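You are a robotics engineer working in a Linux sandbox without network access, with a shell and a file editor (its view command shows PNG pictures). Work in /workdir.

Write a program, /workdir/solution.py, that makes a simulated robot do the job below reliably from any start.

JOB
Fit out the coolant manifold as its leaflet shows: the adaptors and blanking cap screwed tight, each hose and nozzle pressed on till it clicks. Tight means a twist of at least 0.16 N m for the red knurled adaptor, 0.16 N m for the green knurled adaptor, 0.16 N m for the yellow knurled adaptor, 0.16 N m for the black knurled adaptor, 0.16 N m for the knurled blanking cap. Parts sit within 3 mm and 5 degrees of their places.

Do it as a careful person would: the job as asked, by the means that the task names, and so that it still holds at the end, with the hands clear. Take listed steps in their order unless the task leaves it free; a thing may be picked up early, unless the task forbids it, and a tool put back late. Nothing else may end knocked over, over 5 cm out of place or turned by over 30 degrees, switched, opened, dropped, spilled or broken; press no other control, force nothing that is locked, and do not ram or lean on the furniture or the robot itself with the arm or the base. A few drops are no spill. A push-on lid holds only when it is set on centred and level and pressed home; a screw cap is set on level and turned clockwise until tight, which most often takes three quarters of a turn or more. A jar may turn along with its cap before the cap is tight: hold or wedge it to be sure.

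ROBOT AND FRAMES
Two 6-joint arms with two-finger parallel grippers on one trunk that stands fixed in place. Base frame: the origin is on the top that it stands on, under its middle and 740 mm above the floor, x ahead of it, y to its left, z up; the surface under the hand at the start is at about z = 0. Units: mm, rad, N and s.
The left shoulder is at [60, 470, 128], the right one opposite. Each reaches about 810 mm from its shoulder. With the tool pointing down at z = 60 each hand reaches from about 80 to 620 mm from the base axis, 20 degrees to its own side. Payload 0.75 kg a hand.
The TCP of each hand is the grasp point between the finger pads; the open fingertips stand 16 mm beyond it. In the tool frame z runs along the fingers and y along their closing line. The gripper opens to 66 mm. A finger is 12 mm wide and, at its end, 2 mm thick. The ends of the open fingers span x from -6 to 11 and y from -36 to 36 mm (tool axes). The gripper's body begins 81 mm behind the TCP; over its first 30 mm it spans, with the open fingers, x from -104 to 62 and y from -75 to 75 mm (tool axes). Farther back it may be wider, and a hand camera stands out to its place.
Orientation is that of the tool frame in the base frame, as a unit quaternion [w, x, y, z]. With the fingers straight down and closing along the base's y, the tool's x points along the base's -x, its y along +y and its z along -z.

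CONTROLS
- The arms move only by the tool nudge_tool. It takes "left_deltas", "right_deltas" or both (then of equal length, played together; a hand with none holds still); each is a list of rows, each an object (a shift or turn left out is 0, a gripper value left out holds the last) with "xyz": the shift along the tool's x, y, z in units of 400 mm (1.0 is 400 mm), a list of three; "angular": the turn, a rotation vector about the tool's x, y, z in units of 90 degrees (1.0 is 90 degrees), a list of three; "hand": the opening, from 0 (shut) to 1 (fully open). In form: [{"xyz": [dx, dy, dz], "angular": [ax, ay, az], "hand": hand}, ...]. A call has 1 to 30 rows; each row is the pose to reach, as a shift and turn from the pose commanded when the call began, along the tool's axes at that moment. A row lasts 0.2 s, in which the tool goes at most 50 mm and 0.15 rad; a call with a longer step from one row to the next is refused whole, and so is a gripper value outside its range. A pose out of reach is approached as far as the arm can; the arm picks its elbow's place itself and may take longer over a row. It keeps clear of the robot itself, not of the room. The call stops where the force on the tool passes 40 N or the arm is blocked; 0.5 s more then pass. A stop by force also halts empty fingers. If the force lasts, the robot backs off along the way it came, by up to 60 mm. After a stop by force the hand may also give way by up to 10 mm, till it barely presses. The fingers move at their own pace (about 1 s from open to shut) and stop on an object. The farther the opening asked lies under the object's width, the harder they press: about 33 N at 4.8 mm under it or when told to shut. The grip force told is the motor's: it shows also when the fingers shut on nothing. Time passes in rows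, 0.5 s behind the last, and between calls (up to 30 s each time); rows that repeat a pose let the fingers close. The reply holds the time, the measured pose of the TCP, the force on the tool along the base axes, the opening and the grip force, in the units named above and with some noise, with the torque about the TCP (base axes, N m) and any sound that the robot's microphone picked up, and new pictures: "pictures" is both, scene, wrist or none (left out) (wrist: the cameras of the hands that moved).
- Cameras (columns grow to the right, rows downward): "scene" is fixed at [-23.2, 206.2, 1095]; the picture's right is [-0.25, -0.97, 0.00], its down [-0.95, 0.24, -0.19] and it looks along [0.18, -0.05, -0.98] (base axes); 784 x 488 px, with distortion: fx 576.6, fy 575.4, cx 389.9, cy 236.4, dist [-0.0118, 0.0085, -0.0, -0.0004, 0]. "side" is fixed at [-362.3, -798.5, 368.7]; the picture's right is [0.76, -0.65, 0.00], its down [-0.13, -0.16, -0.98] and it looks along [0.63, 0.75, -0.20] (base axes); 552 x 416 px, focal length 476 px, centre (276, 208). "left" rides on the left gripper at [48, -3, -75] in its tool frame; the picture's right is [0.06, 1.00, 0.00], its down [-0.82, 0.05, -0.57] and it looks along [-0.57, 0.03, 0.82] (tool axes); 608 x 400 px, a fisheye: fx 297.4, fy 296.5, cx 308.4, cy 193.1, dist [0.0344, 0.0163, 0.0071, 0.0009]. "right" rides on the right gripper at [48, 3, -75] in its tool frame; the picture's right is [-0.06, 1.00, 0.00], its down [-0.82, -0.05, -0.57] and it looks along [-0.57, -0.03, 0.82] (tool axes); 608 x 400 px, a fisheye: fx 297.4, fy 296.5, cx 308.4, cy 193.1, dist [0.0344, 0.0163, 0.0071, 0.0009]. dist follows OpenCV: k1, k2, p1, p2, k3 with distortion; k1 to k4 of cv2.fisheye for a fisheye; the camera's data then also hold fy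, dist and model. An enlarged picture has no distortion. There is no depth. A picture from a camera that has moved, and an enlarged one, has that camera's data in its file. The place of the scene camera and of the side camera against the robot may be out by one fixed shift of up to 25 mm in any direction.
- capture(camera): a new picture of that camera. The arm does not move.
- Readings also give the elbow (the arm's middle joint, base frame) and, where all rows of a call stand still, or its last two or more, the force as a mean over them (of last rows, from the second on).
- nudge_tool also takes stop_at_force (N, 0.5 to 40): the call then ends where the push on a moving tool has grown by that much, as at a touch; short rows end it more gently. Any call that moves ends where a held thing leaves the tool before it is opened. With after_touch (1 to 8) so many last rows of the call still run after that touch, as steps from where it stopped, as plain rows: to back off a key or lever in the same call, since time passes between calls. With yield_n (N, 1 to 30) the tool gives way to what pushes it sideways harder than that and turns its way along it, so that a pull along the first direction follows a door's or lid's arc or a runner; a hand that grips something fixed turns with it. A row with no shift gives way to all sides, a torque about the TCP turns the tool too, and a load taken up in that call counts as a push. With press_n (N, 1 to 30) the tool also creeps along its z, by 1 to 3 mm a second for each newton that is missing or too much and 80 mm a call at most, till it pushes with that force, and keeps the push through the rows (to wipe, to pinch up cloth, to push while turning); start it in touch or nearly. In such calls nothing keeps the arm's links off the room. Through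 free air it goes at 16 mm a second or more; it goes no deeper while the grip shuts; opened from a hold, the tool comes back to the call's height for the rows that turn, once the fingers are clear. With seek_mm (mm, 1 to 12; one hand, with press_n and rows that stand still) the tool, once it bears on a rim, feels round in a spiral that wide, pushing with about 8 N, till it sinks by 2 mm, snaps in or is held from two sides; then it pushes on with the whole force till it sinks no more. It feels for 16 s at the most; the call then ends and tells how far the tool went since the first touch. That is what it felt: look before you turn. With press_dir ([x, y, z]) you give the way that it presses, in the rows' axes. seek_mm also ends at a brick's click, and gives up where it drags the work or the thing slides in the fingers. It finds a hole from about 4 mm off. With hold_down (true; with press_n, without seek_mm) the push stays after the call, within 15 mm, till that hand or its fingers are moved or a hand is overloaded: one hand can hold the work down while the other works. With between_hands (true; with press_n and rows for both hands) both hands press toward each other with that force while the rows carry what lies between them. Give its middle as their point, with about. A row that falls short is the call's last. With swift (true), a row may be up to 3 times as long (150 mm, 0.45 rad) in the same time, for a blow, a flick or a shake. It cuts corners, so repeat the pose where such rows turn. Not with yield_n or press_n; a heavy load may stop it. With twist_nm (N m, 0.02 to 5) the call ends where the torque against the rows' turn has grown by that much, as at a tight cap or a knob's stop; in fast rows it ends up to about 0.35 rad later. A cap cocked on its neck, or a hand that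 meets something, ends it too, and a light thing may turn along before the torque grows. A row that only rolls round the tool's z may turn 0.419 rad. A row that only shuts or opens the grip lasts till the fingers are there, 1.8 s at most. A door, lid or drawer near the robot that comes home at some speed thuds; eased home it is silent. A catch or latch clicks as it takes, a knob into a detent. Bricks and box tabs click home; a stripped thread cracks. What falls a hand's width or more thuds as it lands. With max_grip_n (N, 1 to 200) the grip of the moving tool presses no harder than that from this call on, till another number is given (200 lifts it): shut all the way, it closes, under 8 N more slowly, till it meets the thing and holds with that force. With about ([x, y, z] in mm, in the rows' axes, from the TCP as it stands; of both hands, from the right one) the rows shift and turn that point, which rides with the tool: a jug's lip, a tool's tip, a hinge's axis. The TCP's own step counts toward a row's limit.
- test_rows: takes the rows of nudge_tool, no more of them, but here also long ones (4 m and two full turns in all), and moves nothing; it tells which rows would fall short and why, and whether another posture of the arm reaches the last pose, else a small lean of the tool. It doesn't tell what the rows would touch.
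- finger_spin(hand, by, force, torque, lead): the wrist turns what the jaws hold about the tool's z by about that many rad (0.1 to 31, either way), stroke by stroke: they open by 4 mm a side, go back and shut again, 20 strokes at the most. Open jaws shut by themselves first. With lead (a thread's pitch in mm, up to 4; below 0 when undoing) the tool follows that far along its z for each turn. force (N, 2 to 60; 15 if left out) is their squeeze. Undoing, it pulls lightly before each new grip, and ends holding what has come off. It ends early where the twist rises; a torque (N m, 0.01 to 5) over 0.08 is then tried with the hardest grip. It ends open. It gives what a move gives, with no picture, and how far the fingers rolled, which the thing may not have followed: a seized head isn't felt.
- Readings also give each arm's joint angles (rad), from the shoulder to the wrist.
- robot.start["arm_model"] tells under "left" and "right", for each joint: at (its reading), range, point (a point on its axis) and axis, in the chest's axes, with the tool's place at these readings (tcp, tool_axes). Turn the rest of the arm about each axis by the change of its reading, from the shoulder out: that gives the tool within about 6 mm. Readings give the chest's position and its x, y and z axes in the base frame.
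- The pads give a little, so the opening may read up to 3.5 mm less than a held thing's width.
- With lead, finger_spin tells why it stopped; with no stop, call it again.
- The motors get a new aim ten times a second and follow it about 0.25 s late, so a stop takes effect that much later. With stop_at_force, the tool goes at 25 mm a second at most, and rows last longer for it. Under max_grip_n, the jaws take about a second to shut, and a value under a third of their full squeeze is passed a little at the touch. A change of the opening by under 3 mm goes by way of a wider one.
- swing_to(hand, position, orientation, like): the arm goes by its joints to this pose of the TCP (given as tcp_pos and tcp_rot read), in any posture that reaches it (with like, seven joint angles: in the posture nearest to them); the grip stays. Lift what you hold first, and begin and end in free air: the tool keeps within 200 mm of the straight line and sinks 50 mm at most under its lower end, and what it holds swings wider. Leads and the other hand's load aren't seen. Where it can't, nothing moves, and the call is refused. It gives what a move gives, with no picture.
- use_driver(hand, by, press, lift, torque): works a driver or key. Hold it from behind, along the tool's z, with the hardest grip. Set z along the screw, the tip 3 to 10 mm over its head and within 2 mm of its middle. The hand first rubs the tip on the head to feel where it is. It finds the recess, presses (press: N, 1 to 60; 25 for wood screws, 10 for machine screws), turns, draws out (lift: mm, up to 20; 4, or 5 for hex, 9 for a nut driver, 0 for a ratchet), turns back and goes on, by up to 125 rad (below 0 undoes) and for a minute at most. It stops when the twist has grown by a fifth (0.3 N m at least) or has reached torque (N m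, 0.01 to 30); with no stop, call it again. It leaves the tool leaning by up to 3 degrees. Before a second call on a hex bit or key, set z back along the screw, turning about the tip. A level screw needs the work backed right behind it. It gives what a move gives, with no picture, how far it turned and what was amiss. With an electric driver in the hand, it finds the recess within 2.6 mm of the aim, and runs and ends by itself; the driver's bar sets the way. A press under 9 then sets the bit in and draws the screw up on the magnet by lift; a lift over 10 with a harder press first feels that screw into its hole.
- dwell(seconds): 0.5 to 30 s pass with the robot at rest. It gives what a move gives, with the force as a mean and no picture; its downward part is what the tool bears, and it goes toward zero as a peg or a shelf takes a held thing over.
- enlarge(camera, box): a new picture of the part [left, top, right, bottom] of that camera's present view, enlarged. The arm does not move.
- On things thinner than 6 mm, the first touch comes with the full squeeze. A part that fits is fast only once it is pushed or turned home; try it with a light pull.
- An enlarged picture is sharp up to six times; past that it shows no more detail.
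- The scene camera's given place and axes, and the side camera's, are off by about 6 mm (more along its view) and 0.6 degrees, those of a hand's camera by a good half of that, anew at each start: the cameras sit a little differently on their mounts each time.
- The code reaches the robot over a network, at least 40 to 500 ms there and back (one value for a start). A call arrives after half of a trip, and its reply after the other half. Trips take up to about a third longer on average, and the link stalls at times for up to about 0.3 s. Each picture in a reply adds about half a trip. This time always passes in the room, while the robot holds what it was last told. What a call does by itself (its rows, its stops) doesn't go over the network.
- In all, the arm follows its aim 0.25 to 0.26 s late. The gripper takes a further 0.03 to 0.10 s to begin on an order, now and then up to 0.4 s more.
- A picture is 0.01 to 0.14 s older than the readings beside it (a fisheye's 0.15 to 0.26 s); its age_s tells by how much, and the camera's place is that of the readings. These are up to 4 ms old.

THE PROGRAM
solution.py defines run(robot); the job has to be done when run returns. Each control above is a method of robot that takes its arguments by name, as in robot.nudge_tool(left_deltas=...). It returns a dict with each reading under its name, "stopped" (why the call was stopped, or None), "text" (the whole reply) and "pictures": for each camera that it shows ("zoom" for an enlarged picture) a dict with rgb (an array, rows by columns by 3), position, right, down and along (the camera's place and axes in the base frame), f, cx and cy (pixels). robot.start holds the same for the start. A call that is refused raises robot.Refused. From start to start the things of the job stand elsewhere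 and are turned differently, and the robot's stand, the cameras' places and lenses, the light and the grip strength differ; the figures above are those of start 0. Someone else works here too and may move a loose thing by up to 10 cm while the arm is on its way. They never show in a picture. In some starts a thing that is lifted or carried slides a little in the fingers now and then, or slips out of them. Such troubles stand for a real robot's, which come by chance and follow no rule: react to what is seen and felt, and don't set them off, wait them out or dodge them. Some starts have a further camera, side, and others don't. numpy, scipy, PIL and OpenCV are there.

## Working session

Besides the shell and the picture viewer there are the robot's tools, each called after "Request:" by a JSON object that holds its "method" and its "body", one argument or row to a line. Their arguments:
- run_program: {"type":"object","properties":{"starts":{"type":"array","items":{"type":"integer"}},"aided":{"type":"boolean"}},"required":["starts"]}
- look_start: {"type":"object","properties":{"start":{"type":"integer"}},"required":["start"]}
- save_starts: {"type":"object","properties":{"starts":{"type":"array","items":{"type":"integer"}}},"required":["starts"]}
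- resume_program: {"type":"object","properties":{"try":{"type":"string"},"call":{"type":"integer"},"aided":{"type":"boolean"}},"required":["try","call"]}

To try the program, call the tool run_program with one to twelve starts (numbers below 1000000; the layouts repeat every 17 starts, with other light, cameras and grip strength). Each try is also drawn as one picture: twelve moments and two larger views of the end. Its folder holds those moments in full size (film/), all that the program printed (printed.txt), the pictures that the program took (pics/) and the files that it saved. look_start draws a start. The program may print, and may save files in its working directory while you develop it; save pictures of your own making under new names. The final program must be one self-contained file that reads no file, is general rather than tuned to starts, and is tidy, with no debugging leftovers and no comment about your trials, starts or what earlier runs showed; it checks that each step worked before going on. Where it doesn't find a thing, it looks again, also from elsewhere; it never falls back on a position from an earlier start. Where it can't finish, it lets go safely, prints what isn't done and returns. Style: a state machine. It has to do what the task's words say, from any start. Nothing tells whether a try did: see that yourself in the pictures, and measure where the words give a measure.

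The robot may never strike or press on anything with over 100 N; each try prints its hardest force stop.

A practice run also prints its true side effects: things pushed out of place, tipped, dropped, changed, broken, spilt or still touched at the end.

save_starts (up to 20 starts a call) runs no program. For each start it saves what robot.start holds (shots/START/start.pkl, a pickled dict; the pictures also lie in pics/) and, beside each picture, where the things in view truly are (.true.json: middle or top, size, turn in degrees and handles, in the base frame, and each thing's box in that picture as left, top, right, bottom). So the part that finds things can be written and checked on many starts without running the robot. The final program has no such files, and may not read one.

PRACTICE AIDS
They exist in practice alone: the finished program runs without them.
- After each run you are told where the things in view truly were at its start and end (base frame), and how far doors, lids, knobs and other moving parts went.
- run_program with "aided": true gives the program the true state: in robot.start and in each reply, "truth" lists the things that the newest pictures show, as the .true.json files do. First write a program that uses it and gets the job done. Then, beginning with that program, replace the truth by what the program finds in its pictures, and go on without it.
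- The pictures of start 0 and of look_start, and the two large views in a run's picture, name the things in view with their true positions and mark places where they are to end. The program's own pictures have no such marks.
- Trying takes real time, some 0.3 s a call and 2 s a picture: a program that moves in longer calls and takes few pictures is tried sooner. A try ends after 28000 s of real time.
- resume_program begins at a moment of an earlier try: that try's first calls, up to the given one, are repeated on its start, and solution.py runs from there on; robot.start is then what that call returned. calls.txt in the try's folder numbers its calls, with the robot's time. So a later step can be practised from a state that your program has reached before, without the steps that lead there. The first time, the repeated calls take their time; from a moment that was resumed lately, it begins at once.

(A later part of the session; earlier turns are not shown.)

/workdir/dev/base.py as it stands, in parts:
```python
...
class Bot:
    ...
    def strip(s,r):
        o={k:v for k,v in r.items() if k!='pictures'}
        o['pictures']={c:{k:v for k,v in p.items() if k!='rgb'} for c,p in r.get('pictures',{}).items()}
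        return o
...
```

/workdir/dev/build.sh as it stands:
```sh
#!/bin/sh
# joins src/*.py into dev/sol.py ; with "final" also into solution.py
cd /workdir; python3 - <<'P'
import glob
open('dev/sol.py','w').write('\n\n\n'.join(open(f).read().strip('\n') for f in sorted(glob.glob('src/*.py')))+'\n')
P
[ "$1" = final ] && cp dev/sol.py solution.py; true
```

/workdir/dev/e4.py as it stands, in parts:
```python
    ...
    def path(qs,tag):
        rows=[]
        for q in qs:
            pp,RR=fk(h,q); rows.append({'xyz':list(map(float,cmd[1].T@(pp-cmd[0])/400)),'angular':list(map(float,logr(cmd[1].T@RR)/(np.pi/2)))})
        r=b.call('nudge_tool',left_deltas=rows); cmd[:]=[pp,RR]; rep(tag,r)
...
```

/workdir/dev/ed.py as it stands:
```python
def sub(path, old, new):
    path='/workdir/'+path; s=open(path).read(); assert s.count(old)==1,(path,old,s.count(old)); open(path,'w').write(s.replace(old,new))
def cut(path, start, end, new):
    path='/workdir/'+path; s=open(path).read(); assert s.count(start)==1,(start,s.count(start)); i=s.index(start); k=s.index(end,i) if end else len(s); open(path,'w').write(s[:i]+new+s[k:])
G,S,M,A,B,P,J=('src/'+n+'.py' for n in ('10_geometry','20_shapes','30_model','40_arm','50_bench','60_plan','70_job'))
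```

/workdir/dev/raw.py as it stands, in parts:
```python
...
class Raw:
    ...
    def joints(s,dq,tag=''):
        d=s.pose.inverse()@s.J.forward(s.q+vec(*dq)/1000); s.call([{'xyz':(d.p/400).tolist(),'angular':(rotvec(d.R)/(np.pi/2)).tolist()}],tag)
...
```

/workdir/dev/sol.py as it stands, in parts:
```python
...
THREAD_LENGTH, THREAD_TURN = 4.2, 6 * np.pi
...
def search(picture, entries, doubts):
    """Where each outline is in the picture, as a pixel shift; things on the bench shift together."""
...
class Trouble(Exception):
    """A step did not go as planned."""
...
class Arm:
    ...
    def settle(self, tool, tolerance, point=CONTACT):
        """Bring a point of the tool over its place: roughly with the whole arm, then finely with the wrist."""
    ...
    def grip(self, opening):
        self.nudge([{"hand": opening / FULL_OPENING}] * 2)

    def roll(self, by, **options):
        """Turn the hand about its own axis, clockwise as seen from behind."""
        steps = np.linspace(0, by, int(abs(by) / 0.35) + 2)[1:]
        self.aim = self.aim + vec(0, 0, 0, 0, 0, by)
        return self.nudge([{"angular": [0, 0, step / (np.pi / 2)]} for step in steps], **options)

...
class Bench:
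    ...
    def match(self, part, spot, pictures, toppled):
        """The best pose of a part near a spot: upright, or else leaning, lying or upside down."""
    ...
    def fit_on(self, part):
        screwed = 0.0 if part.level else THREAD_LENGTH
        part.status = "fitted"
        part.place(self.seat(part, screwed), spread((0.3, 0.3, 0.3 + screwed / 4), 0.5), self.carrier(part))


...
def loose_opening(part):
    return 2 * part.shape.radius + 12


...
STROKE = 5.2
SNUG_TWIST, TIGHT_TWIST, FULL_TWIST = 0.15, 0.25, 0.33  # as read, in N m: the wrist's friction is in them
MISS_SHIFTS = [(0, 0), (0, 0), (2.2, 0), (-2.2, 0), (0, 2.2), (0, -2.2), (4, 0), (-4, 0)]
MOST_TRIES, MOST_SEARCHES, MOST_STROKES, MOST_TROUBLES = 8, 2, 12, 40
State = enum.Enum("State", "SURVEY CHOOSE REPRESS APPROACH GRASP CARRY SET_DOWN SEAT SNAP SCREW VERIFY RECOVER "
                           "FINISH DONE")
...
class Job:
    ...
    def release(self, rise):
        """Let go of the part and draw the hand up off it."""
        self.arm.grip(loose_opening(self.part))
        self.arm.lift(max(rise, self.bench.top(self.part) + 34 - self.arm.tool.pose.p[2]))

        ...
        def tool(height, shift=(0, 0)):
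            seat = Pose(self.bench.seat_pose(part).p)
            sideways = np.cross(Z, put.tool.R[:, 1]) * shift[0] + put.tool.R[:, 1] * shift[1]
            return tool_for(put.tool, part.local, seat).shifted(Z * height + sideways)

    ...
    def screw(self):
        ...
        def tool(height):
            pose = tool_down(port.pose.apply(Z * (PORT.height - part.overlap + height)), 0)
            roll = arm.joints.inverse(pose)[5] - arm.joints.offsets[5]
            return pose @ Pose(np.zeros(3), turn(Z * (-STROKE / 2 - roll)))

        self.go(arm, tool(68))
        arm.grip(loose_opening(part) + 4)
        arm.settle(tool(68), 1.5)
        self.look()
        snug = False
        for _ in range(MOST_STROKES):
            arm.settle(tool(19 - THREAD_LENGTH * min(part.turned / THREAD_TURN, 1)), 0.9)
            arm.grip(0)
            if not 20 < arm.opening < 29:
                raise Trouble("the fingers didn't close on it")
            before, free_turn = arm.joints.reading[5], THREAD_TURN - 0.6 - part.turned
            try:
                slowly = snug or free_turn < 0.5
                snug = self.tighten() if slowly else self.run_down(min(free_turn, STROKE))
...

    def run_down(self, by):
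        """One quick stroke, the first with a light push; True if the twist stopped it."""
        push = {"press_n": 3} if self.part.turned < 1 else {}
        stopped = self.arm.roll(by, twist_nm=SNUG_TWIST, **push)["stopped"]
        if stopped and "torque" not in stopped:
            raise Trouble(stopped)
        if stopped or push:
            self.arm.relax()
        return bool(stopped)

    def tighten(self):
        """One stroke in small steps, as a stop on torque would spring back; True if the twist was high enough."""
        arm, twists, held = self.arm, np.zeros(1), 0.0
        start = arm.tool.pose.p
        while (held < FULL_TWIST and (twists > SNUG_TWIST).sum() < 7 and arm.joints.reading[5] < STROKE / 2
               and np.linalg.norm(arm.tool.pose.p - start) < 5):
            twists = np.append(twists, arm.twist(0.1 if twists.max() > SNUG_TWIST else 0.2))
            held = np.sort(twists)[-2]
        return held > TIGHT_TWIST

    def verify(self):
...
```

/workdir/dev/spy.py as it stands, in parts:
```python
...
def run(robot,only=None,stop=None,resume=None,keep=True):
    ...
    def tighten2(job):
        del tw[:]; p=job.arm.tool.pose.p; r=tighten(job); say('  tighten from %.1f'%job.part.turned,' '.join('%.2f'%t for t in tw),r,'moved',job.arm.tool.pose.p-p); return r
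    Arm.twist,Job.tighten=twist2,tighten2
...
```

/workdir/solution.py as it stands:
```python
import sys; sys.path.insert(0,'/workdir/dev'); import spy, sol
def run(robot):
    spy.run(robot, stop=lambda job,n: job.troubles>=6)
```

Request:
{"method": "run_program", "body": {
  "starts": [46,47,48,49,50,53,54,57],
  "aided": true
}}

```text
start 46: the program ran to its end; ended at 1867 s after 1268 calls; force stops 0; side effects: none; picture: runs/033_start46/film.png
truly, at the start (base frame, mm): red knurled adaptor middle [389.0, 143.0, 13.0], turned -163.0 degrees; longest hose middle [440.0, -175.0, 60.0], turned -90.0 degrees; cone nozzle middle [208.0, -149.0, 18.0], turned -143.0 degrees; green knurled adaptor middle [444.0, 226.0, 28.0], turned 89.0 degrees; medium hose middle [413.0, -282.0, 30.0], turned 125.0 degrees; needle nozzle middle [181.0, -51.0, 25.0], turned 46.0 degrees; yellow knurled adaptor middle [206.0, 68.0, 16.0], turned -136.0 degrees; short hose middle [203.0, -218.0, 10.0], turned -78.0 degrees; flare nozzle middle [499.0, -221.0, 18.0], turned 65.0 degrees; black knurled adaptor middle [173.0, 316.0, 16.0], turned -178.0 degrees; long hose middle [222.0, -56.0, 39.0], turned 15.0 degrees; stub nozzle middle [178.0, -206.0, 12.0], turned 131.0 degrees; knurled blanking cap middle [367.0, 345.0, 9.0], turned -99.0 degrees; wheel arbor middle [455.0, -385.0, 104.0], turned -90.0 degrees; brass bush middle [375.0, -465.0, 26.0], turned -90.0 degrees; knurled nut middle [455.0, -465.0, 20.0], turned -90.0 degrees
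truly, at the end (base frame, mm): red knurled adaptor middle [335.0, 128.0, 58.0], turned 14.0 degrees; longest hose middle [335.0, 128.0, 113.0], turned 77.0 degrees; cone nozzle middle [335.0, 128.0, 171.0], turned -148.0 degrees; green knurled adaptor middle [335.0, 74.0, 58.0], turned 51.0 degrees; medium hose middle [335.0, 74.0, 95.0], turned -87.0 degrees; needle nozzle middle [335.0, 74.0, 143.0], turned 68.0 degrees; yellow knurled adaptor middle [335.0, -34.0, 58.0], turned 146.0 degrees; short hose middle [335.0, -34.0, 87.0], turned -168.0 degrees; flare nozzle middle [335.0, -34.0, 118.0], turned 42.0 degrees; black knurled adaptor middle [335.0, -88.0, 58.0], turned 131.0 degrees; long hose middle [335.0, -88.0, 104.0], turned 50.0 degrees; stub nozzle middle [335.0, -88.0, 147.0], turned 122.0 degrees; knurled blanking cap middle [335.0, 20.0, 51.0], turned -132.0 degrees; blue spacer middle [290.0, -465.0, 20.0], turned -90.0 degrees; red spacer middle [290.0, -385.0, 21.0], turned -90.0 degrees; brass bush middle [375.0, -465.0, 26.0], turned -90.0 degrees
screw, green adaptor: it doesn't get tight
screw, yellow adaptor: stopped in row 4 (right hand): the held thing left the tool; the commanded pose is now 
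calls 1268 t 1866.7 real 2672 fitted 13 clicks 13 pops 5 MB 266

start 47: the program ran to its end; ended at 1480 s after 1024 calls; force stops 0; side effects: none; picture: runs/033_start47/film.png
truly, at the start (base frame, mm): red knurled adaptor middle [222.0, -34.0, 16.0], turned -57.0 degrees; longest hose middle [444.0, -208.0, 60.0], turned -98.0 degrees; cone nozzle middle [433.0, -41.0, 18.0], turned 13.0 degrees; green knurled adaptor middle [495.0, 54.0, 16.0], turned 56.0 degrees; medium hose middle [278.0, -207.0, 42.0], turned 68.0 degrees; needle nozzle middle [537.0, -219.0, 8.0], turned 131.0 degrees; yellow knurled adaptor middle [164.0, 65.0, 16.0], turned 154.0 degrees; short hose middle [474.0, -3.0, 22.0], turned -160.0 degrees; flare nozzle middle [269.0, -113.0, 18.0], turned -152.0 degrees; black knurled adaptor middle [325.0, 309.0, 20.0], turned 57.0 degrees; long hose middle [213.0, 20.0, 39.0], turned -158.0 degrees; stub nozzle middle [166.0, -175.0, 12.0], turned 102.0 degrees; knurled blanking cap middle [416.0, 2.0, 9.0], turned 59.0 degrees; fittings board middle [363.0, 229.0, 9.0], turned -96.0 degrees; hose board middle [351.0, -226.0, 10.0], turned -98.0 degrees; coolant header leaflet middle [629.0, 20.0, 133.0], turned -90.0 degrees
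truly, at the end (base frame, mm): red knurled adaptor middle [335.0, 128.0, 58.0], turned -177.0 degrees; longest hose middle [335.0, 128.0, 113.0], turned -171.0 degrees; cone nozzle middle [335.0, 128.0, 171.0], turned 167.0 degrees; green knurled adaptor middle [335.0, 74.0, 58.0], turned 49.0 degrees; medium hose middle [335.0, 74.0, 95.0], turned 82.0 degrees; needle nozzle middle [335.0, 74.0, 143.0], turned -88.0 degrees; yellow knurled adaptor middle [335.0, -34.0, 58.0], turned 127.0 degrees; short hose middle [335.0, -34.0, 87.0], turned -151.0 degrees; flare nozzle middle [335.0, -34.0, 118.0], turned -150.0 degrees; black knurled adaptor middle [335.0, -88.0, 58.0], turned -108.0 degrees; long hose middle [335.0, -88.0, 104.0], turned -171.0 degrees; stub nozzle middle [335.0, -88.0, 147.0], turned 95.0 degrees; knurled blanking cap middle [335.0, 20.0, 51.0], turned 54.0 degrees; blue spacer middle [290.0, -465.0, 20.0], turned -90.0 degrees; red spacer middle [290.0, -385.0, 21.0], turned -90.0 degrees; brass bush middle [375.0, -465.0, 26.0], turned -90.0 degrees
approach, short hose: the stub nozzle isn't where it was
calls 1024 t 1479.9 real 2166 fitted 13 clicks 12 pops 4 MB 260

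start 48: the program ran to its end; ended at 1539 s after 994 calls; force stops 0; side effects: none; picture: runs/033_start48/film.png
truly, at the start (base frame, mm): red knurled adaptor middle [497.0, 15.0, 16.0], turned 81.0 degrees; longest hose middle [440.0, -125.0, 60.0], turned -90.0 degrees; cone nozzle middle [489.0, -141.0, 18.0], turned -53.0 degrees; green knurled adaptor middle [438.0, 382.0, 16.0], turned -109.0 degrees; medium hose middle [244.0, -44.0, 30.0], turned -126.0 degrees; needle nozzle middle [214.0, -270.0, 25.0], turned 129.0 degrees; yellow knurled adaptor middle [369.0, 142.0, 16.0], turned -64.0 degrees; short hose middle [347.0, -236.0, 22.0], turned 40.0 degrees; flare nozzle middle [294.0, 184.0, 18.0], turned 85.0 degrees; black knurled adaptor middle [430.0, 95.0, 16.0], turned 180.0 degrees; long hose middle [502.0, -71.0, 39.0], turned -84.0 degrees; stub nozzle middle [361.0, -85.0, 12.0], turned 118.0 degrees; knurled blanking cap middle [272.0, 116.0, 9.0], turned -176.0 degrees; narrow grinding wheel middle [370.0, -715.0, 28.0], turned -90.0 degrees; wheel board middle [370.0, -750.0, 15.0], turned -90.0 degrees; cup grinding wheel middle [450.0, -780.0, 38.0], turned -90.0 degrees
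truly, at the end (base frame, mm): red knurled adaptor middle [335.0, 178.0, 58.0], turned -79.0 degrees; longest hose middle [335.0, 178.0, 113.0], turned -100.0 degrees; cone nozzle middle [335.0, 178.0, 171.0], turned -150.0 degrees; green knurled adaptor middle [335.0, 124.0, 58.0], turned -87.0 degrees; medium hose middle [335.0, 124.0, 95.0], turned -128.0 degrees; needle nozzle middle [335.0, 124.0, 143.0], turned -114.0 degrees; yellow knurled adaptor middle [335.0, 16.0, 58.0], turned 55.0 degrees; short hose middle [335.0, 16.0, 87.0], turned -121.0 degrees; flare nozzle middle [335.0, 16.0, 118.0], turned -53.0 degrees; black knurled adaptor middle [335.0, -38.0, 58.0], turned -132.0 degrees; long hose middle [335.0, -38.0, 104.0], turned 27.0 degrees; stub nozzle middle [335.0, -38.0, 147.0], turned -59.0 degrees; knurled blanking cap middle [335.0, 70.0, 51.0], turned 153.0 degrees; blue spacer middle [290.0, -415.0, 20.0], turned -90.0 degrees; brass bush middle [375.0, -415.0, 26.0], turned -90.0 degrees; red spacer middle [290.0, -335.0, 21.0], turned -90.0 degrees
calls 994 t 1538.6 real 2206 fitted 13 clicks 13 pops 5 MB 213

start 49: the program ran to its end; ended at 1413 s after 879 calls; force stops 0; side effects: none; picture: runs/033_start49/film.png
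truly, at the start (base frame, mm): red knurled adaptor middle [181.0, 39.0, 16.0], turned -54.0 degrees; longest hose middle [440.0, -75.0, 60.0], turned -90.0 degrees; cone nozzle middle [256.0, 213.0, 18.0], turned -174.0 degrees; green knurled adaptor middle [461.0, 185.0, 16.0], turned 154.0 degrees; medium hose middle [162.0, -62.0, 30.0], turned -9.0 degrees; needle nozzle middle [227.0, 0.0, 25.0], turned 166.0 degrees; yellow knurled adaptor middle [162.0, 193.0, 16.0], turned -155.0 degrees; short hose middle [307.0, -159.0, 34.0], turned -121.0 degrees; flare nozzle middle [206.0, 121.0, 18.0], turned 104.0 degrees; black knurled adaptor middle [296.0, 250.0, 16.0], turned -168.0 degrees; long hose middle [255.0, -184.0, 39.0], turned 170.0 degrees; stub nozzle middle [241.0, -107.0, 24.0], turned 47.0 degrees; knurled blanking cap middle [401.0, 219.0, 9.0], turned -59.0 degrees; brass bush middle [375.0, -365.0, 26.0], turned -90.0 degrees; knurled nut middle [455.0, -365.0, 20.0], turned -90.0 degrees; wheel arbor middle [455.0, -285.0, 104.0], turned -90.0 degrees
truly, at the end (base frame, mm): red knurled adaptor middle [335.0, 228.0, 58.0], turned -22.0 degrees; longest hose middle [335.0, 228.0, 113.0], turned -72.0 degrees; cone nozzle middle [335.0, 228.0, 171.0], turned -12.0 degrees; green knurled adaptor middle [335.0, 174.0, 58.0], turned 147.0 degrees; medium hose middle [335.0, 174.0, 95.0], turned 29.0 degrees; needle nozzle middle [335.0, 174.0, 143.0], turned -175.0 degrees; yellow knurled adaptor middle [335.0, 66.0, 58.0], turned -144.0 degrees; short hose middle [335.0, 66.0, 87.0], turned 38.0 degrees; flare nozzle middle [335.0, 66.0, 118.0], turned 103.0 degrees; black knurled adaptor middle [335.0, 12.0, 58.0], turned 167.0 degrees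; long hose middle [335.0, 12.0, 104.0], turned 114.0 degrees; stub nozzle middle [335.0, 12.0, 147.0], turned -169.0 degrees; knurled blanking cap middle [335.0, 120.0, 51.0], turned -33.0 degrees; blue spacer middle [290.0, -365.0, 20.0], turned -90.0 degrees; brass bush middle [375.0, -365.0, 26.0], turned -90.0 degrees; fittings board middle [350.0, 345.0, 9.0], turned -90.0 degrees
approach, blanking cap: the blanking cap isn't where it was
calls 879 t 1413.2 real 1976 fitted 13 clicks 12 pops 4 MB 246

start 50: the program ran to its end; ended at 1419 s after 1031 calls; force stops 0; side effects: none; picture: runs/033_start50/film.png
truly, at the start (base frame, mm): red knurled adaptor middle [262.0, -75.0, 16.0], turned -81.0 degrees; longest hose middle [399.0, -177.0, 60.0], turned -82.0 degrees; cone nozzle middle [472.0, -296.0, 18.0], turned 31.0 degrees; green knurled adaptor middle [230.0, 92.0, 16.0], turned -109.0 degrees; medium hose middle [385.0, -225.0, 42.0], turned -68.0 degrees; needle nozzle middle [189.0, -61.0, 25.0], turned -19.0 degrees; yellow knurled adaptor middle [298.0, 54.0, 16.0], turned -24.0 degrees; short hose middle [183.0, 76.0, 22.0], turned -26.0 degrees; flare nozzle middle [402.0, 143.0, 18.0], turned 151.0 degrees; black knurled adaptor middle [198.0, 188.0, 16.0], turned 99.0 degrees; long hose middle [412.0, -115.0, 39.0], turned -84.0 degrees; stub nozzle middle [505.0, -104.0, 12.0], turned 8.0 degrees; knurled blanking cap middle [412.0, -43.0, 9.0], turned 50.0 degrees; fittings board middle [350.0, 245.0, 9.0], turned -90.0 degrees; hose board middle [314.0, -219.0, 10.0], turned -82.0 degrees; coolant header leaflet middle [629.0, 20.0, 133.0], turned -90.0 degrees
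truly, at the end (base frame, mm): red knurled adaptor middle [335.0, 128.0, 58.0], turned -51.0 degrees; longest hose middle [335.0, 128.0, 113.0], turned -170.0 degrees; cone nozzle middle [335.0, 128.0, 171.0], turned -163.0 degrees; green knurled adaptor middle [335.0, 74.0, 58.0], turned -121.0 degrees; medium hose middle [335.0, 74.0, 95.0], turned -38.0 degrees; needle nozzle middle [335.0, 74.0, 143.0], turned 3.0 degrees; yellow knurled adaptor middle [335.0, -34.0, 58.0], turned 37.0 degrees; short hose middle [335.0, -34.0, 87.0], turned -37.0 degrees; flare nozzle middle [335.0, -34.0, 118.0], turned -131.0 degrees; black knurled adaptor middle [335.0, -88.0, 58.0], turned 167.0 degrees; long hose middle [335.0, -88.0, 104.0], turned 28.0 degrees; stub nozzle middle [335.0, -88.0, 147.0], turned -88.0 degrees; knurled blanking cap middle [335.0, 20.0, 51.0], turned 82.0 degrees; blue spacer middle [290.0, -465.0, 20.0], turned -90.0 degrees; red spacer middle [290.0, -385.0, 21.0], turned -90.0 degrees; brass bush middle [375.0, -465.0, 26.0], turned -90.0 degrees
calls 1031 t 1419.0 real 1993 fitted 13 clicks 12 pops 4 MB 218

start 53: the program ran to its end; ended at 1456 s after 1003 calls; force stops 0; side effects: none; picture: runs/033_start53/film.png
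truly, at the start (base frame, mm): red knurled adaptor middle [334.0, 344.0, 16.0], turned -76.0 degrees; longest hose middle [452.0, -210.0, 60.0], turned -94.0 degrees; cone nozzle middle [251.0, -72.0, 18.0], turned 135.0 degrees; green knurled adaptor middle [458.0, 35.0, 16.0], turned -23.0 degrees; medium hose middle [177.0, -225.0, 30.0], turned -131.0 degrees; needle nozzle middle [475.0, -282.0, 37.0], turned 143.0 degrees; yellow knurled adaptor middle [266.0, 112.0, 16.0], turned -97.0 degrees; short hose middle [270.0, -119.0, 22.0], turned -50.0 degrees; flare nozzle middle [488.0, 98.0, 18.0], turned -127.0 degrees; black knurled adaptor middle [180.0, -67.0, 16.0], turned -166.0 degrees; long hose middle [507.0, -93.0, 39.0], turned 161.0 degrees; stub nozzle middle [371.0, -16.0, 12.0], turned -19.0 degrees; knurled blanking cap middle [298.0, 237.0, 21.0], turned -96.0 degrees; wheel arbor middle [455.0, -385.0, 104.0], turned -90.0 degrees; brass bush middle [375.0, -465.0, 26.0], turned -90.0 degrees; knurled nut middle [455.0, -465.0, 20.0], turned -90.0 degrees
truly, at the end (base frame, mm): red knurled adaptor middle [335.0, 128.0, 58.0], turned -114.0 degrees; longest hose middle [335.0, 128.0, 113.0], turned -11.0 degrees; cone nozzle middle [335.0, 128.0, 171.0], turned -133.0 degrees; green knurled adaptor middle [335.0, 74.0, 58.0], turned 157.0 degrees; medium hose middle [335.0, 74.0, 95.0], turned -93.0 degrees; needle nozzle middle [335.0, 74.0, 143.0], turned -151.0 degrees; yellow knurled adaptor middle [335.0, -34.0, 58.0], turned -85.0 degrees; short hose middle [335.0, -34.0, 87.0], turned -48.0 degrees; flare nozzle middle [335.0, -34.0, 118.0], turned -153.0 degrees; black knurled adaptor middle [335.0, -88.0, 58.0], turned -178.0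 degrees; long hose middle [335.0, -88.0, 104.0], turned 176.0 degrees; stub nozzle middle [335.0, -88.0, 147.0], turned -161.0 degrees; knurled blanking cap middle [335.0, 20.0, 51.0], turned -42.0 degrees; blue spacer middle [290.0, -465.0, 20.0], turned -90.0 degrees; red spacer middle [290.0, -385.0, 21.0], turned -90.0 degrees; brass bush middle [375.0, -465.0, 26.0], turned -90.0 degrees
carry, green adaptor: stopped in row 23 (left hand): the held thing left the tool; the commanded pose is now t
calls 1003 t 1455.7 real 2147 fitted 13 clicks 12 pops 4 MB 243

start 54: the program ran to its end; ended at 1206 s after 814 calls; force stops 0; side effects: none; picture: runs/033_start54/film.png
truly, at the start (base frame, mm): red knurled adaptor middle [469.0, 50.0, 16.0], turned -74.0 degrees; longest hose middle [460.0, -147.0, 60.0], turned -82.0 degrees; cone nozzle middle [421.0, -65.0, 18.0], turned 126.0 degrees; green knurled adaptor middle [398.0, 366.0, 16.0], turned -35.0 degrees; medium hose middle [275.0, -282.0, 30.0], turned 103.0 degrees; needle nozzle middle [203.0, -141.0, 25.0], turned -142.0 degrees; yellow knurled adaptor middle [214.0, 335.0, 16.0], turned 36.0 degrees; short hose middle [535.0, -248.0, 22.0], turned -35.0 degrees; flare nozzle middle [191.0, -199.0, 18.0], turned -112.0 degrees; black knurled adaptor middle [165.0, -30.0, 16.0], turned -137.0 degrees; long hose middle [465.0, -61.0, 39.0], turned 121.0 degrees; stub nozzle middle [378.0, 57.0, 12.0], turned -67.0 degrees; knurled blanking cap middle [206.0, 178.0, 9.0], turned -18.0 degrees; wheel arbor middle [455.0, -385.0, 104.0], turned -90.0 degrees; brass bush middle [375.0, -465.0, 26.0], turned -90.0 degrees; knurled nut middle [455.0, -465.0, 20.0], turned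 -90.0 degrees
truly, at the end (base frame, mm): red knurled adaptor middle [335.0, 128.0, 58.0], turned 147.0 degrees; longest hose middle [335.0, 128.0, 113.0], turned -25.0 degrees; cone nozzle middle [335.0, 128.0, 171.0], turned 84.0 degrees; green knurled adaptor middle [335.0, 74.0, 58.0], turned -79.0 degrees; medium hose middle [335.0, 74.0, 95.0], turned -73.0 degrees; needle nozzle middle [335.0, 74.0, 143.0], turned 116.0 degrees; yellow knurled adaptor middle [335.0, -34.0, 58.0], turned -128.0 degrees; short hose middle [335.0, -34.0, 87.0], turned -54.0 degrees; flare nozzle middle [335.0, -34.0, 118.0], turned -120.0 degrees; black knurled adaptor middle [335.0, -88.0, 58.0], turned -146.0 degrees; long hose middle [335.0, -88.0, 104.0], turned -173.0 degrees; stub nozzle middle [335.0, -88.0, 147.0], turned 18.0 degrees; knurled blanking cap middle [335.0, 20.0, 51.0], turned -63.0 degrees; blue spacer middle [290.0, -465.0, 20.0], turned -90.0 degrees; red spacer middle [290.0, -385.0, 21.0], turned -90.0 degrees; brass bush middle [375.0, -465.0, 26.0], turned -90.0 degrees
calls 814 t 1205.8 real 1745 fitted 13 clicks 11 pops 3 MB 215

start 57: the program ran to its end; ended at 1497 s after 891 calls; force stops 0; side effects: none; picture: runs/033_start57/film.png
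truly, at the start (base frame, mm): red knurled adaptor middle [246.0, 184.0, 28.0], turned -59.0 degrees; longest hose middle [419.0, -170.0, 60.0], turned -90.0 degrees; cone nozzle middle [436.0, -99.0, 18.0], turned 34.0 degrees; green knurled adaptor middle [174.0, -25.0, 16.0], turned -50.0 degrees; medium hose middle [279.0, -292.0, 30.0], turned -6.0 degrees; needle nozzle middle [299.0, 51.0, 25.0], turned 142.0 degrees; yellow knurled adaptor middle [460.0, 66.0, 16.0], turned -173.0 degrees; short hose middle [452.0, -38.0, 22.0], turned -99.0 degrees; flare nozzle middle [323.0, -133.0, 27.0], turned 42.0 degrees; black knurled adaptor middle [302.0, 368.0, 16.0], turned 135.0 degrees; long hose middle [498.0, -138.0, 39.0], turned -179.0 degrees; stub nozzle middle [276.0, -7.0, 12.0], turned 108.0 degrees; knurled blanking cap middle [468.0, 6.0, 9.0], turned 24.0 degrees; fittings board middle [302.0, 242.0, 9.0], turned -87.0 degrees; hose board middle [330.0, -200.0, 10.0], turned -90.0 degrees; coolant header leaflet middle [599.0, 153.0, 133.0], turned -89.0 degrees
truly, at the end (base frame, mm): red knurled adaptor middle [335.0, 128.0, 58.0], turned -36.0 degrees; longest hose middle [335.0, 128.0, 113.0], turned -166.0 degrees; cone nozzle middle [335.0, 128.0, 171.0], turned 22.0 degrees; green knurled adaptor middle [335.0, 74.0, 58.0], turned -35.0 degrees; medium hose middle [335.0, 74.0, 95.0], turned -166.0 degrees; needle nozzle middle [335.0, 74.0, 143.0], turned 82.0 degrees; yellow knurled adaptor middle [335.0, -34.0, 58.0], turned 176.0 degrees; short hose middle [335.0, -34.0, 87.0], turned -85.0 degrees; flare nozzle middle [335.0, -34.0, 118.0], turned 33.0 degrees; black knurled adaptor middle [335.0, -88.0, 58.0], turned -107.0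 degrees; long hose middle [335.0, -88.0, 104.0], turned -34.0 degrees; stub nozzle middle [335.0, -88.0, 147.0], turned 19.0 degrees; knurled blanking cap middle [335.0, 20.0, 51.0], turned 115.0 degrees; blue spacer middle [290.0, -465.0, 20.0], turned -90.0 degrees; red spacer middle [290.0, -385.0, 21.0], turned -90.0 degrees; brass bush middle [375.0, -465.0, 26.0], turned -90.0 degrees
calls 891 t 1496.5 real 2072 fitted 13 clicks 12 pops 4 MB 215
```

```bash
cd /workdir; cat > dev/tight.py <<'P'
import sys,re
for run in sys.argv[1:]:
    part=None; out=[]
    for l in open(run+'/log.txt'):
        m=re.search(r'\] SCREW (\w+)',l)
        if m: part=m[1]; y0=None; cur=f'{run[-5:]} {part:8s}'
        elif part:
            m=re.search(r'yaw(-?\d+)',l)
            if m and y0 is None: y0=int(m[1])
            elif m: print(cur,'PAST',-((int(m[1])-y0+180)%360-180)); part=None
            elif 'tighten' in l: cur+=' '+re.sub(r'0\.(\d\d)',r'\1',l.split('tighten from')[1].strip()).replace('moved','').replace('True','T').replace('False','F')+';'
            elif 'TROUBLE' in l: print(cur,l[:80].strip()); part=None
            elif 'reply' in l: cur+=' STOP'
P
python3 dev/tight.py runs/033_start* | cut -c1-900
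```

```text
art46 red      18.2 03 16 13 16 22 19 14 12 F  [-4.2 -2.8 -0.4]; 19.2 23 21 15 17 18 06 F  [-4.3 -4.6  0.3]; 19.9 26 25 21 20 06 19 F  [-2.6 -4.3  0.2]; 20.6 21 24 18 19 10 17 13 F  [-4.5 -4.3  0. ]; 21.4 28 29 20 18 09 17 T  [-2.9 -4.6  0.1]; PAST -5
art46 green    18.2 10 24 27 06 13 13 02 F  [-5.7 -4.   0.2]; 19.1 10 21 20 10 16 10 02 F  [-5.5 -3.8  0.2]; 20.0 11 19 18 09 19 18 F  [-4.1 -3.9  0.1]; 20.8 12 24 29 22 11 15 -00 F  [-4.5 -2.9  0.1]; 21.7 11 22 25 19 06 15 06 F  [-5.  -4.  -0.1]; 22.6 12 -00 F  [-2.3 -4.5  0.3]; 23.0 13 15 23 24 13 16 02 F  [-4.7 -3.4 -0.4]; 23.9 18 08 15 22 15 12 19 09 F  [-5.4 -3.6  0. ]; [330 506] TROUBLE it doesn't get tight
art46 green    24.8 13 12 33 20 08 16 F  [-4.1 -3.6 -0.2]; 25.7 21 13 02 28 40 28 13 13 24 T  [-4.7 -3.8 -0.9]; PAST 6
art46 blanking 18.2 06 22 26 29 23 08 16 -02 T  [-5.6 -2.6 -0.1]; PAST -7
art46 yellow   STOP [563 888] TROUBLE stopped in row 4 (right hand): the held thing left the tool; t
art46 yellow   19.0 18 20 31 26 16 17 17 T  [ 4.7 -2.2 -0.6]; PAST 5
art46 black    18.2 09 17 18 18 09 16 -01 F  [ 4.4 -3.7 -0.1]; 19.1 20 11 -01 04 F  [ 6.2 -2.3  0.7]; 19.6 16 17 10 19 18 18 08 11 21 29 F  [-3.9  2.3  0.1]; 20.7 14 15 -01 F  [ 7.7 -3.   0.1]; 21.3 11 14 23 19 11 19 04 F  [ 4.9 -4.4  0.1]; 22.3 10 06 07 F  [ 6.4 -2.3  0.1]; 22.9 15 15 26 21 31 T  [ 5.7 -1.6 -0.1]; PAST -3
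art47 red      18.2 13 11 17 19 21 23 18 14 11 23 34 F  [3.4 1.6 0.7]; 19.6 15 31 22 12 16 12 22 F  [4.9 3.  0.2]; 20.5 09 32 19 22 11 14 21 F  [4.4 3.3 0.4]; 21.3 04 26 22 11 12 19 23 18 20 16 F  [1.4 0.  0.6]; 22.5 13 20 27 30 13 07 16 35 33 T  [ 1.7  0.6 -0.4]; PAST -1
art47 green    18.2 01 16 21 24 30 17 09 11 28 28 T  [4.1 1.  0.2]; PAST -6
art47 blanking 18.2 03 19 12 13 23 32 32 31 24 20 T  [-2.1 -1.9  0.1]; PAST 0
art47 yellow   18.2 -00 10 22 25 22 12 16 25 29 21 T  [ 1.5 -1.4 -0.1]; PAST -6
art47 black    18.2 06 14 09 25 33 33 30 22 16 20 T  [ 1.7 -3.6 -0. ]; PAST 1
art48 red      18.2 05 17 21 03 22 31 36 37 T  [-4.5 -1.7 -0.4]; PAST -1
art48 green    18.2 04 07 22 25 25 17 16 F  [-4.6 -2.2 -0.3]; 19.2 21 31 32 06 20 21 T  [-3.4 -4.2  0.2]; PAST -5
art48 blanking 18.2 04 15 27 30 31 35 20 24 14 26 T  [-5.2 -1.   0.1]; PAST 1
art48 yellow   18.2 01 17 14 20 27 31 29 31 10 25 T  [-4.4 -0.7  0.1]; PAST 0
art48 black    18.2 11 20 29 29 11 16 21 34 30 T  [ 1.8 -1.7 -0.1]; PAST -4
art49 red      18.2 15 15 28 29 30 30 11 21 T  [-2.2 -4.3  0.1]; PAST -1
art49 green    18.2 06 17 23 30 35 25 17 23 T  [-3.  -3.1 -0.1]; PAST 1
art49 blanking 18.2 07 21 26 31 30 21 15 26 35 T  [-0.1 -0.3 -0.1]; PAST 1
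art49 yellow   18.2 02 15 18 34 33 42 T  [ 0.  -0.7 -0.2]; PAST 1
art49 black    18.2 03 19 22 23 18 26 22 14 F  [-6.  -2.4 -0.3]; 19.2 36 09 21 19 32 27 16 20 T  [-4.4 -3.   0.2]; PAST 0
art50 red      18.2 06 18 18 06 14 23 22 14 20 11 25 29 F  [3.2 0.4 1.3]; 19.6 17 10 22 21 26 12 10 F  [3.9 3.8 0.4]; 20.4 05 18 24 11 10 09 22 28 13 09 13 25 21 17 F  [1.7 0.  0.6]; 22.0 13 26 23 22 12 17 F  [-3.1 -4.7  0.5]; 22.8 15 23 23 22 12 09 24 27 24 11 12 29 T  [3.2 0.1 0.4]; PAST -6
art50 green    18.2 11 28 26 26 09 11 13 T  [-3.6 -3.7  0.1]; PAST -4
art50 blanking 18.2 15 22 29 24 21 17 10 19 F  [1.  1.2 0.4]; 19.1 13 25 33 29 19 14 10 17 34 T  [1.8 1.6 1.2]; PAST 1
art50 yellow   18.2 02 10 16 15 17 15 -01 F  [ 4.8 -3.8 -0.1]; 19.2 14 26 15 F  [ 5.2 -0.5 -0. ]; 19.7 26 12 28 14 14 T  [ 6.2 -1.4  0.2]; PAST -5
art50 black    18.2 13 27 22 04 16 13 20 F  [ 4.4 -3.2  0. ]; 19.1 14 23 23 17 11 15 30 21 20 F  [-4.   3.1  0.2]; 20.2 06 19 18 07 12 08 06 F  [ 5.6 -3.7  0.3]; 21.1 09 24 17 09 14 F  [ 4.9 -1.9 -0.1]; 21.8 09 16 21 05 16 10 F  [ 4.2 -2.9 -0.1]; 22.6 13 28 27 15 13 11 33 22 20 21 T  [-3.6  3.8  0.3]; PAST -4
art53 red      18.2 00 08 24 32 28 27 23 18 26 T  [-3.6 -2.5 -0. ]; PAST -1
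art53 green    18.2 00 12 18 26 33 30 08 12 17 T  [-5.1 -2.3 -0.2]; PAST -5
art53 blanking 18.2 04 22 27 29 10 11 07 T  [-5.2 -2.3  0.2]; PAST -8
art53 yellow   18.2 04 10 28 28 31 25 15 19 23 T  [ 4.2 -4.   0.4]; PAST -3
art53 black    18.2 -01 15 24 06 14 16 F  [ 4.  -3.3 -0.2]; 19.1 25 04 17 10 17 F  [ 5.4 -1.5  0.4]; 19.7 34 33 30 12 24 09 10 T  [ 5.5 -2.9  0.2]; PAST 0
art54 red      18.2 07 20 25 08 19 25 31 32 30 T  [-0.2 -1.4  0.1]; PAST 0
art54 green    18.2 00 14 32 26 32 20 15 12 28 33 32 T  [ 1.3  0.2 -0.4]; PAST 1
art54 blanking 18.2 01 12 21 26 27 30 36 27 12 26 T  [-5.  -1.5  0.1]; PAST 0
art54 yellow   18.2 08 12 17 23 30 29 41 29 28 T  [ 2.9 -1.9 -0.3]; PAST 1
art54 black    18.2 08 24 30 30 44 32 13 29 25 T  [ 4.2 -2.9 -0. ]; PAST 1
art57 red      18.2 11 25 32 32 25 11 17 33 30 T  [1.8 0.7 0.3]; PAST -1
art57 green    18.2 04 23 17 01 26 27 31 37 28 T  [-1.3 -0.5 -0.2]; PAST -1
art57 blanking 18.2 03 11 15 24 34 30 32 23 18 T  [-3.8 -1.1 -0.1]; PAST -1
art57 yellow   18.2 01 15 21 29 31 31 34 19 T  [ 2.2 -2.  -0. ]; PAST 0
art57 black    18.2 09 24 32 32 22 17 20 28 T  [ 0.4 -0.2  0.2]; PAST -5
```

```bash
cd /workdir; awk -F'[][ ]' '$2>=505 && $2<=640' runs/033_start46/log.txt | cut -c1-200 | head -50; python3 dev/raw.py 2>&1 | head -3; cat dev/raw.py dev/jt.py
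```

```text
[509 808]   settle0.6 n7 [-0.3  1.5  5.7] -> [ 0.5  0.1 -1.2] ax0.6
[520 817]   lower n11 [-0.4  0.3  3.8] ax0.6 [20.5 19.8 19.9 12.8 11.   9.9  9.4  3.9  3.8  3.8  3.7  3.7]
[522 821] VERIFY yellow adaptor
[523 821]   look v1.00 s0.98 err[-0.2 -0.3  0.9] tilt 0.3/0 z62 yaw139 
[523 821] SCREW yellow adaptor
[527 830]   settle1.5 n1 [ 0.8 -1.9  4.3] -> [ 1.  -0.3  4.6] ax0.7
[528 830]   look v1.00 s0.82 err[ 0.1 -0.1  0.1] tilt 0.1/0 z62 yaw139 
[532 835]   settle0.9 n4 [ 1.   0.3 53.8] -> [ 0.1 -0.6 -4.8] ax0.5
[538 847]   settle0.9 n1 [-0.6  0.9 -6.8] -> [-0.7  0.5 -3.2] ax0.4
[545 859]   settle0.9 n3 [1.7 2.3 3.4] -> [-0.6 -0.2  2.4] ax0.4
[550 870]   settle0.9 n1 [-0.1  0.2  6.4] -> [-0.8  0.1 -0.7] ax0.1
[556 879]   settle0.9 n2 [-0.7 -1.3 -5.3] -> [-0.2 -0.7  1.4] ax0.2
[563 888]    reply stopped in row 4 (right hand): the held thing left the tool; the commanded  
[563 888] TROUBLE stopped in row 4 (right hand): the held thing left the tool; the commanded pose is now the measured one
[563 888] PRINT screw, yellow adaptor: stopped in row 4 (right hand): the held thing left the tool; the commanded pose is now the measured one
[563 888] RECOVER yellow adaptor
[565 894] SURVEY 
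[603 969]  found [('short hose', 'loose', 0.83, 91)]
[603 969] CHOOSE  real 1518
[603 969] SCREW yellow adaptor
[607 1008]   settle1.5 n1 [ 3.4 -2.4 -1.2] -> [ 0.5  0.4 -0.1] ax0.3
[608 1008]   look v1.00 s0.80 err[ 0.2  0.  -0.1] tilt 0.3/0 z58 yaw151 
[610 1012]   settle0.9 n2 [ 2.3  0.9 50.5] -> [-0.6 -0.3 -1.1] ax0.6
[618 1023]   tighten from 19.0 0.18 0.20 0.31 0.26 0.16 0.17 0.17 True moved [ 4.7 -2.2 -0.6]
[620 1027]  turned 19.8
[620 1027] VERIFY yellow adaptor
[621 1027]   look v1.00 s0.86 err[-0.2 -0.  -1.4] tilt 0.0/0 z58 yaw146 
[621 1027] CHOOSE  real 1566
[621 1027]  plan black adaptor left at [175.4 318.2   0.1] tilt 0 lean -15 h 10 open 46.0 cost 0.5 0.8 fit
[621 1027] APPROACH black adaptor
[626 1041]   settle1.5 n1 [ 3.4 -2.2  5.2] -> [0.  0.1 0.4] ax0.3
[627 1041]   look v1.00 s0.97 err[-1.4  1.7 -0.2] tilt 0.3/0 z16 
[628 1043]   settle1.5 n1 [ 2.2  0.1 32.4] -> [-0.6 -0.3 -1.8] ax0.4
[629 1043]   look v1.00 s0.96 err[-0.8  1.7 -0.2] tilt 0.5/0 z16 
[629 1043] GRASP black adaptor
[635 1048]   lower n6 [ 0.2  0.3 -1. ] ax1.0 [15.3 10.3  6.6  5.2  3.1  1.2 -1.1]
[638 1052]   look v0.84 s0.82 inhand [-0.4  0.3 17.5] d[ 0.5  0.3 -0.3] ax[13.8  0.4] err[-1.   1.8 -0.4] tilt 0.7/0 z66 
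[638 1052]  opening 25.2
[638 1052] CARRY black adaptor
[640 1055]   look v0.88 s0.81 inhand [-1.   0.2 16.7] d[-0.6 -0.  -0.9] ax[18.9  0.4] err[0.1 1.1 0.5] tilt 17.2/12 z63 
[640 1055] SET_DOWN black adaptor
# bare joint-space helper for experiments on resumed tries
import sys; sys.path.insert(0,'/workdir/dev')
from sol import *
np.set_printoptions(precision=2,suppress=True,linewidth=200)
class Raw:
    def __init__(s,robot,h,r=None):
        s.robot,s.h=robot,h; s.side=1 if h=='left' else -1; s.J=Joints(Estimate(),vec(60,470*s.side,128.2)); s.r=r or robot.start; s.p0=s.p; s.heard=""
    @property
    def q(s): return np.delete(s.r[s.h+'_joint angles'],2)*vec(-s.side,1,1,-s.side,1,-s.side)
    @property
    def p(s): return np.array(s.r[s.h+'_tcp_pos'])
    @property
    def F(s): return np.array(s.r[s.h+'_force'])
    @property
    def pose(s): return s.J.forward(s.q)
    def call(s,rows,tag='',**kw):
        s.r=s.robot.nudge_tool(**{s.h+'_deltas':rows},**kw); s.heard=' '.join(l for l in s.r['text'].split('\n') if 'heard' in l)
        if tag is not None: s.show(tag)
    def show(s,tag): print(tag,s.p-s.p0,'F',s.F,'T',np.array(s.r[s.h+'_ft_torque']),s.r[s.h+'_opening'],s.heard,(s.r['stopped'] or '')[:50])
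    def joints(s,dq,tag=''):
        d=s.pose.inverse()@s.J.forward(s.q+vec(*dq)/1000); s.call([{'xyz':(d.p/400).tolist(),'angular':(rotvec(d.R)/(np.pi/2)).tolist()}],tag)
    def shift(s,v,tag='',n=1,**kw):
        d=s.pose.R.T@vec(*v); s.call([{'xyz':(d/400*(k+1)/n).tolist()} for k in range(n)],tag,**kw)
    def press(s,f,tag='',n=8,**kw): s.call([{}]*n,tag,press_n=f,press_dir=(s.pose.R.T@-Z).tolist(),**kw)
    def grip(s,o,tag='',**kw): s.call([{'hand':o/66}]*2,tag,**kw)
    def until(s,dq,test,tag,most=24):
        z=[]
        for k in range(most):
            s.joints(dq,None); z.append(round(s.F[2]))
            if s.heard: s.show(f'   {tag} step{k}')
            if test(): break
        s.show(f'{tag} n{k+1}')
    def pull(s,f=10,tag='pull'):
        z=s.p[2]; s.until((0,-8,0,0,0,0),lambda: s.F[2]<-f or s.p[2]-z>6,tag)
    def push(s,f=8,tag='push'): s.until((0,8,0,0,0,0),lambda: s.F[2]>f,tag)
# joint aims (dead reckoned) and readings for a range of calls: jt.py run first last
import sys,pickle; sys.path.insert(0,'/workdir/dev')
from sol import *
np.set_printoptions(precision=0,suppress=True,linewidth=200,formatter={'float':lambda v:'%5.0f'%v})
def track(run):
    M=pickle.load(open(f'/workdir/runs/{run}/moves.pkl','rb')); aim={}; out=[]
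    for n,h,kw,r in M:
        side=1 if h=='left' else -1; J=Joints(Estimate(),vec(60,470*side,128.2))
        q=np.delete(r[h+'_joint angles'],2)*vec(-side,1,1,-side,1,-side); ax,pt,po=J.chain(q); q=q+np.linalg.pinv(np.cross(ax,po.p-pt).T)@(r[h+'_tcp_pos']-po.p)
        row=kw[h+'_deltas'][-1]; old=aim.get(h)
        if old is None or r['stopped'] or 'press_n' in kw: a=q.copy()
        else: a=old+wrap(J.inverse(J.forward(old)@Pose(400*vec(*row.get('xyz',(0,0,0))),turn(np.pi/2*vec(*row.get('angular',(0,0,0))))))-old)
        aim[h]=a; out.append((n,h,kw,r,a,q,old))
    return out
if __name__=='__main__':
    last={}
    for n,h,kw,r,a,q,old in track(sys.argv[1]):
        if int(sys.argv[2])<=n<=int(sys.argv[3]): print(n,h[0],'%2d'%len(kw[h+'_deltas']),'da',(a-old)*1000,'dq',(q-last[h])*1000,'lag',(a-q)*1000,'z%.1f'%r[h+'_tcp_pos'][2],'F',np.array(r[h+'_force']),[k for k in kw if 'deltas' not in k] or '')
        last[h]=q
```

```bash
cd /workdir; cat > /tmp/e.py <<'P'
import sys; sys.path.insert(0,'/workdir/dev')
from ed import *
cut(J,'        snug = False\n','    def run_down(','''        snug, twists = False, []
        for _ in range(MOST_STROKES):
            arm.settle(tool(18 - THREAD_LENGTH * min(part.turned / THREAD_TURN, 1)), 0.9)
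            arm.grip(0)
            if not 20 < arm.opening < 29:
                raise Trouble("the fingers didn't close on it")
            before, free_turn = arm.joints.reading[5], THREAD_TURN - 0.6 - part.turned
            try:
                if snug or free_turn < 0.5:
                    twists.append(self.tighten())
                    snug = twists[-1] > SNUG_TWIST
                else:
                    snug = self.run_down(min(free_turn, STROKE))
            finally:
                part.turned += arm.joints.reading[5] - before
            if twists and max(twists) > TIGHT_TWIST + 0.1 / len(twists) and part.turned > 0.85 * THREAD_TURN:
                self.bench.fit_on(part)
                self.release(48)
                return State.VERIFY
            arm.grip(loose_opening(part))
            arm.roll(before - arm.joints.reading[5])
        raise Trouble("it doesn't get tight")

''')
sub(J,"; True if the twist was high enough.","; returns the twist that it reached.")
sub(J,"        return held > TIGHT_TWIST\n","        return held\n")
sub(J,"0.15, 0.25, 0.33","0.15, 0.19, 0.32")
sub('dev/spy.py',"for t in tw),r,","for t in tw),'=%.2f'%r,")
P
python3 /tmp/e.py; dev/build.sh; cat > dev/pops.py <<'P'
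import sys,re
for run in sys.argv[1:]:
    out=''
    for l in open(run+'/log.txt'):
        n=int(re.match(r'\[(\d+)',l)[1]) if l[0]=='[' else 0
        m=re.search(r'plan (\w+) (hose|nozzle) (\w).*lean (-?\d+)',l)
        if m: cur=f'\n  {m[1]:7s} {m[3]} l{m[4]:3s} {"RE" if rep else "  "}'; shown=False
        if '] REPRESS' in l: rep=True
        elif '] CHOOSE' in l: rep=False
        m=re.search(r'\] ([A-Z_]{4,})',l)
        if m: st=m[1]
        if 'heard' in l and ('pop' in l or 'snap' in l):
            if not shown: out+=cur; shown=True
            out+=f" {st[:4]}{n}:{l.split('heard:')[1].strip()}"
        if 'lower' in l and st=='SEAT' and 'shown' in dir() and shown: out+=' '+re.sub(r'\s+',' ',l.split('lower')[1].strip())[:22]+'..'+re.sub(r'\s+',' ',l.strip())[-42:]+f'@{n}'
    print(run,'\n'.join(x for x in out.split('\n') if 'pop' in x or re.match(r'  (cone|needle|flare|stub)',x)))
P
python3 dev/pops.py runs/033_start{46,47,48,49,54,57} | cut -c1-220
```

```text
runs/033_start46   flare   r l-0     SEAT1033:snap, pop n12 [-0.1 -0.1 6.3] ax...5 18.7 12.2 11.7 6.6 6.6 6.5 6.2 6.2 6.2]@1038
  needle  l l-0     SEAT1097:pop n8 [-0.4 1.6 0.6] ax0...[29.4 25.8 19.8 13.9 11.2 8.4 7.2 4.5 0.6]@1097 SNAP1098:snap
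  stub    r l-0     SEAT1150:pop SEAT1152:snap n9 [1. 0.9 8.4] ax1.1 ..8 23.3 20.2 14.1 11.4 9.3 8.3 8.3 8.2 8.4]@1155
  cone    l l30     SEAT1208:pop SEAT1210:snap n10 [ 1.7 -2.2 6.8] ax...9 18.3 14.2 10.1 8.5 6.9 6.7 6.6 6.6 6.7]@1214
  longest l l15  RE GRAS1235:snap SNAP1240:pop
runs/033_start47   flare   r l-15    SEAT711:snap, pop n10 [1.3 0.5 7.2] ax0....9 23.3 14.2 12.4 10.5 8.4 8.2 7. 6.9 7. ]@713
  needle  l l-0     SEAT881:pop SEAT883:snap n10 [ 0.4 -0.1 -1.1] a..2 19.1 14.1 12.6 7.3 7.1 5.7 2.6 1.5 -0.5]@883
  stub    r l-0     SEAT935:pop SEAT937:snap n10 [0.2 0.2 6.4] ax0...4.1 17.4 12.4 11.3 7.9 7.4 6.1 6.1 6. 6.1]@940
  cone    l l-30    SEAT997:pop SEAT999:snap n9 [-0.5 -0.6 5.8] ax0..7 25.6 18.7 12.4 12.2 9.4 7.7 6.2 6.2 6.2]@1001
runs/033_start48   flare   l l-30    SEAT701:snap, pop n10 [-0.9 0.7 7.1] ax0.. 22.9 18.7 13.2 13.1 12.6 8.5 7.1 6.9 7.1]@703
  needle  r l-45    SEAT777:pop SEAT779:snap SEAT780:snap, pop n15 [0.3 0.6 2.5] ax0... 11.5 7.9 8.2 4.4 4.4 4.2 4.1 3.7 2.7 2.7]@781
  stub    r l-0     SEAT852:pop SEAT854:snap n10 [-1. 0. 6.9] ax0.5..3.9 22.5 17. 12.5 8.6 8.5 7.4 7.4 7.4 7.4]@857
  cone    l l-0     SEAT965:snap, pop n11 [ 0.3 -1. 4.7] ax0..4 24. 19.6 14. 11. 6.5 6.4 5.1 5. 4.8 4.9]@968
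runs/033_start49   flare   l l-0     SEAT667:snap, pop n10 [-0.3 0.3 7.5] ax0..6. 24.4 16.8 15. 10.7 9.2 7.7 7.4 7.3 7.5]@670
  needle  l l-0     SEAT728:pop SEAT731:snap n10 [-0.4 0.2 3.1] ax0.. 21.3 15.7 12.5 9.5 5.9 4.2 4.1 3. 3. 3. ]@733
  stub    r l-15    SEAT793:snap, pop n10 [0.4 0.8 9. ] ax0...2 25.1 20.5 17.4 13.2 9.8 9.7 9.7 8.6 8.8]@794
  cone    l l-0     SEAT854:snap, pop n10 [-0.6 0.7 5.2] ax0..6.7 19.9 16.6 11.6 9.4 7. 6.5 5.5 5.2 5.3]@856
runs/033_start54   flare   r l-0     SEAT627:snap n11 [-1.4 0.3 6.8] ax0..23.6 20.1 16. 11.1 9. 7.8 7.7 6.6 6.6 6.6]@629
  needle  l l-15    SEAT672:pop SEAT674:snap, snap n10 [1.7 0.5 0.7] ax0...3.3 20.3 12.8 9.1 7.9 6.4 5.7 1.6 1.5 0.9]@674
  stub    l l30     SEAT724:snap SEAT725:pop n13 [ 1.7 -0.3 4.9] ax... 17.2 16. 11.9 8.2 6.6 6.4 5.5 5. 5. 5.1]@727
  cone    l l-45    SEAT786:snap, pop n10 [-1.4 -1.2 6.7] ax..6.6 22.2 17. 11.1 10.1 8. 7.9 6.6 6.6 6.6]@788
runs/033_start57   flare   r l-0     SEAT682:snap, pop n11 [-1. 0.3 6. ] ax0...4.9 16.4 13. 11.6 9.5 7.6 6.7 6.3 6.3 6.4]@685
  needle  l l-0     SEAT740:pop n9 [-0.3 0.7 -0. ] ax2...8 24.4 20.6 13.2 11.6 7.2 7. 3.5 2.6 0.4]@742 SNAP743:snap
  stub    r l-15    SEAT798:snap, pop n9 [ 0.2 -0.4 9.5] ax1...2 21.8 16.8 12. 11.7 11.6 10.1 10.1 10.1]@800
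  cone    r l45     SEAT853:pop SEAT857:snap n15 [-0.2 2.6 4.3] ax0.. 13.3 9.3 7.4 6.1 5.7 5.6 4.6 4.6 4.6 4.5]@860
```

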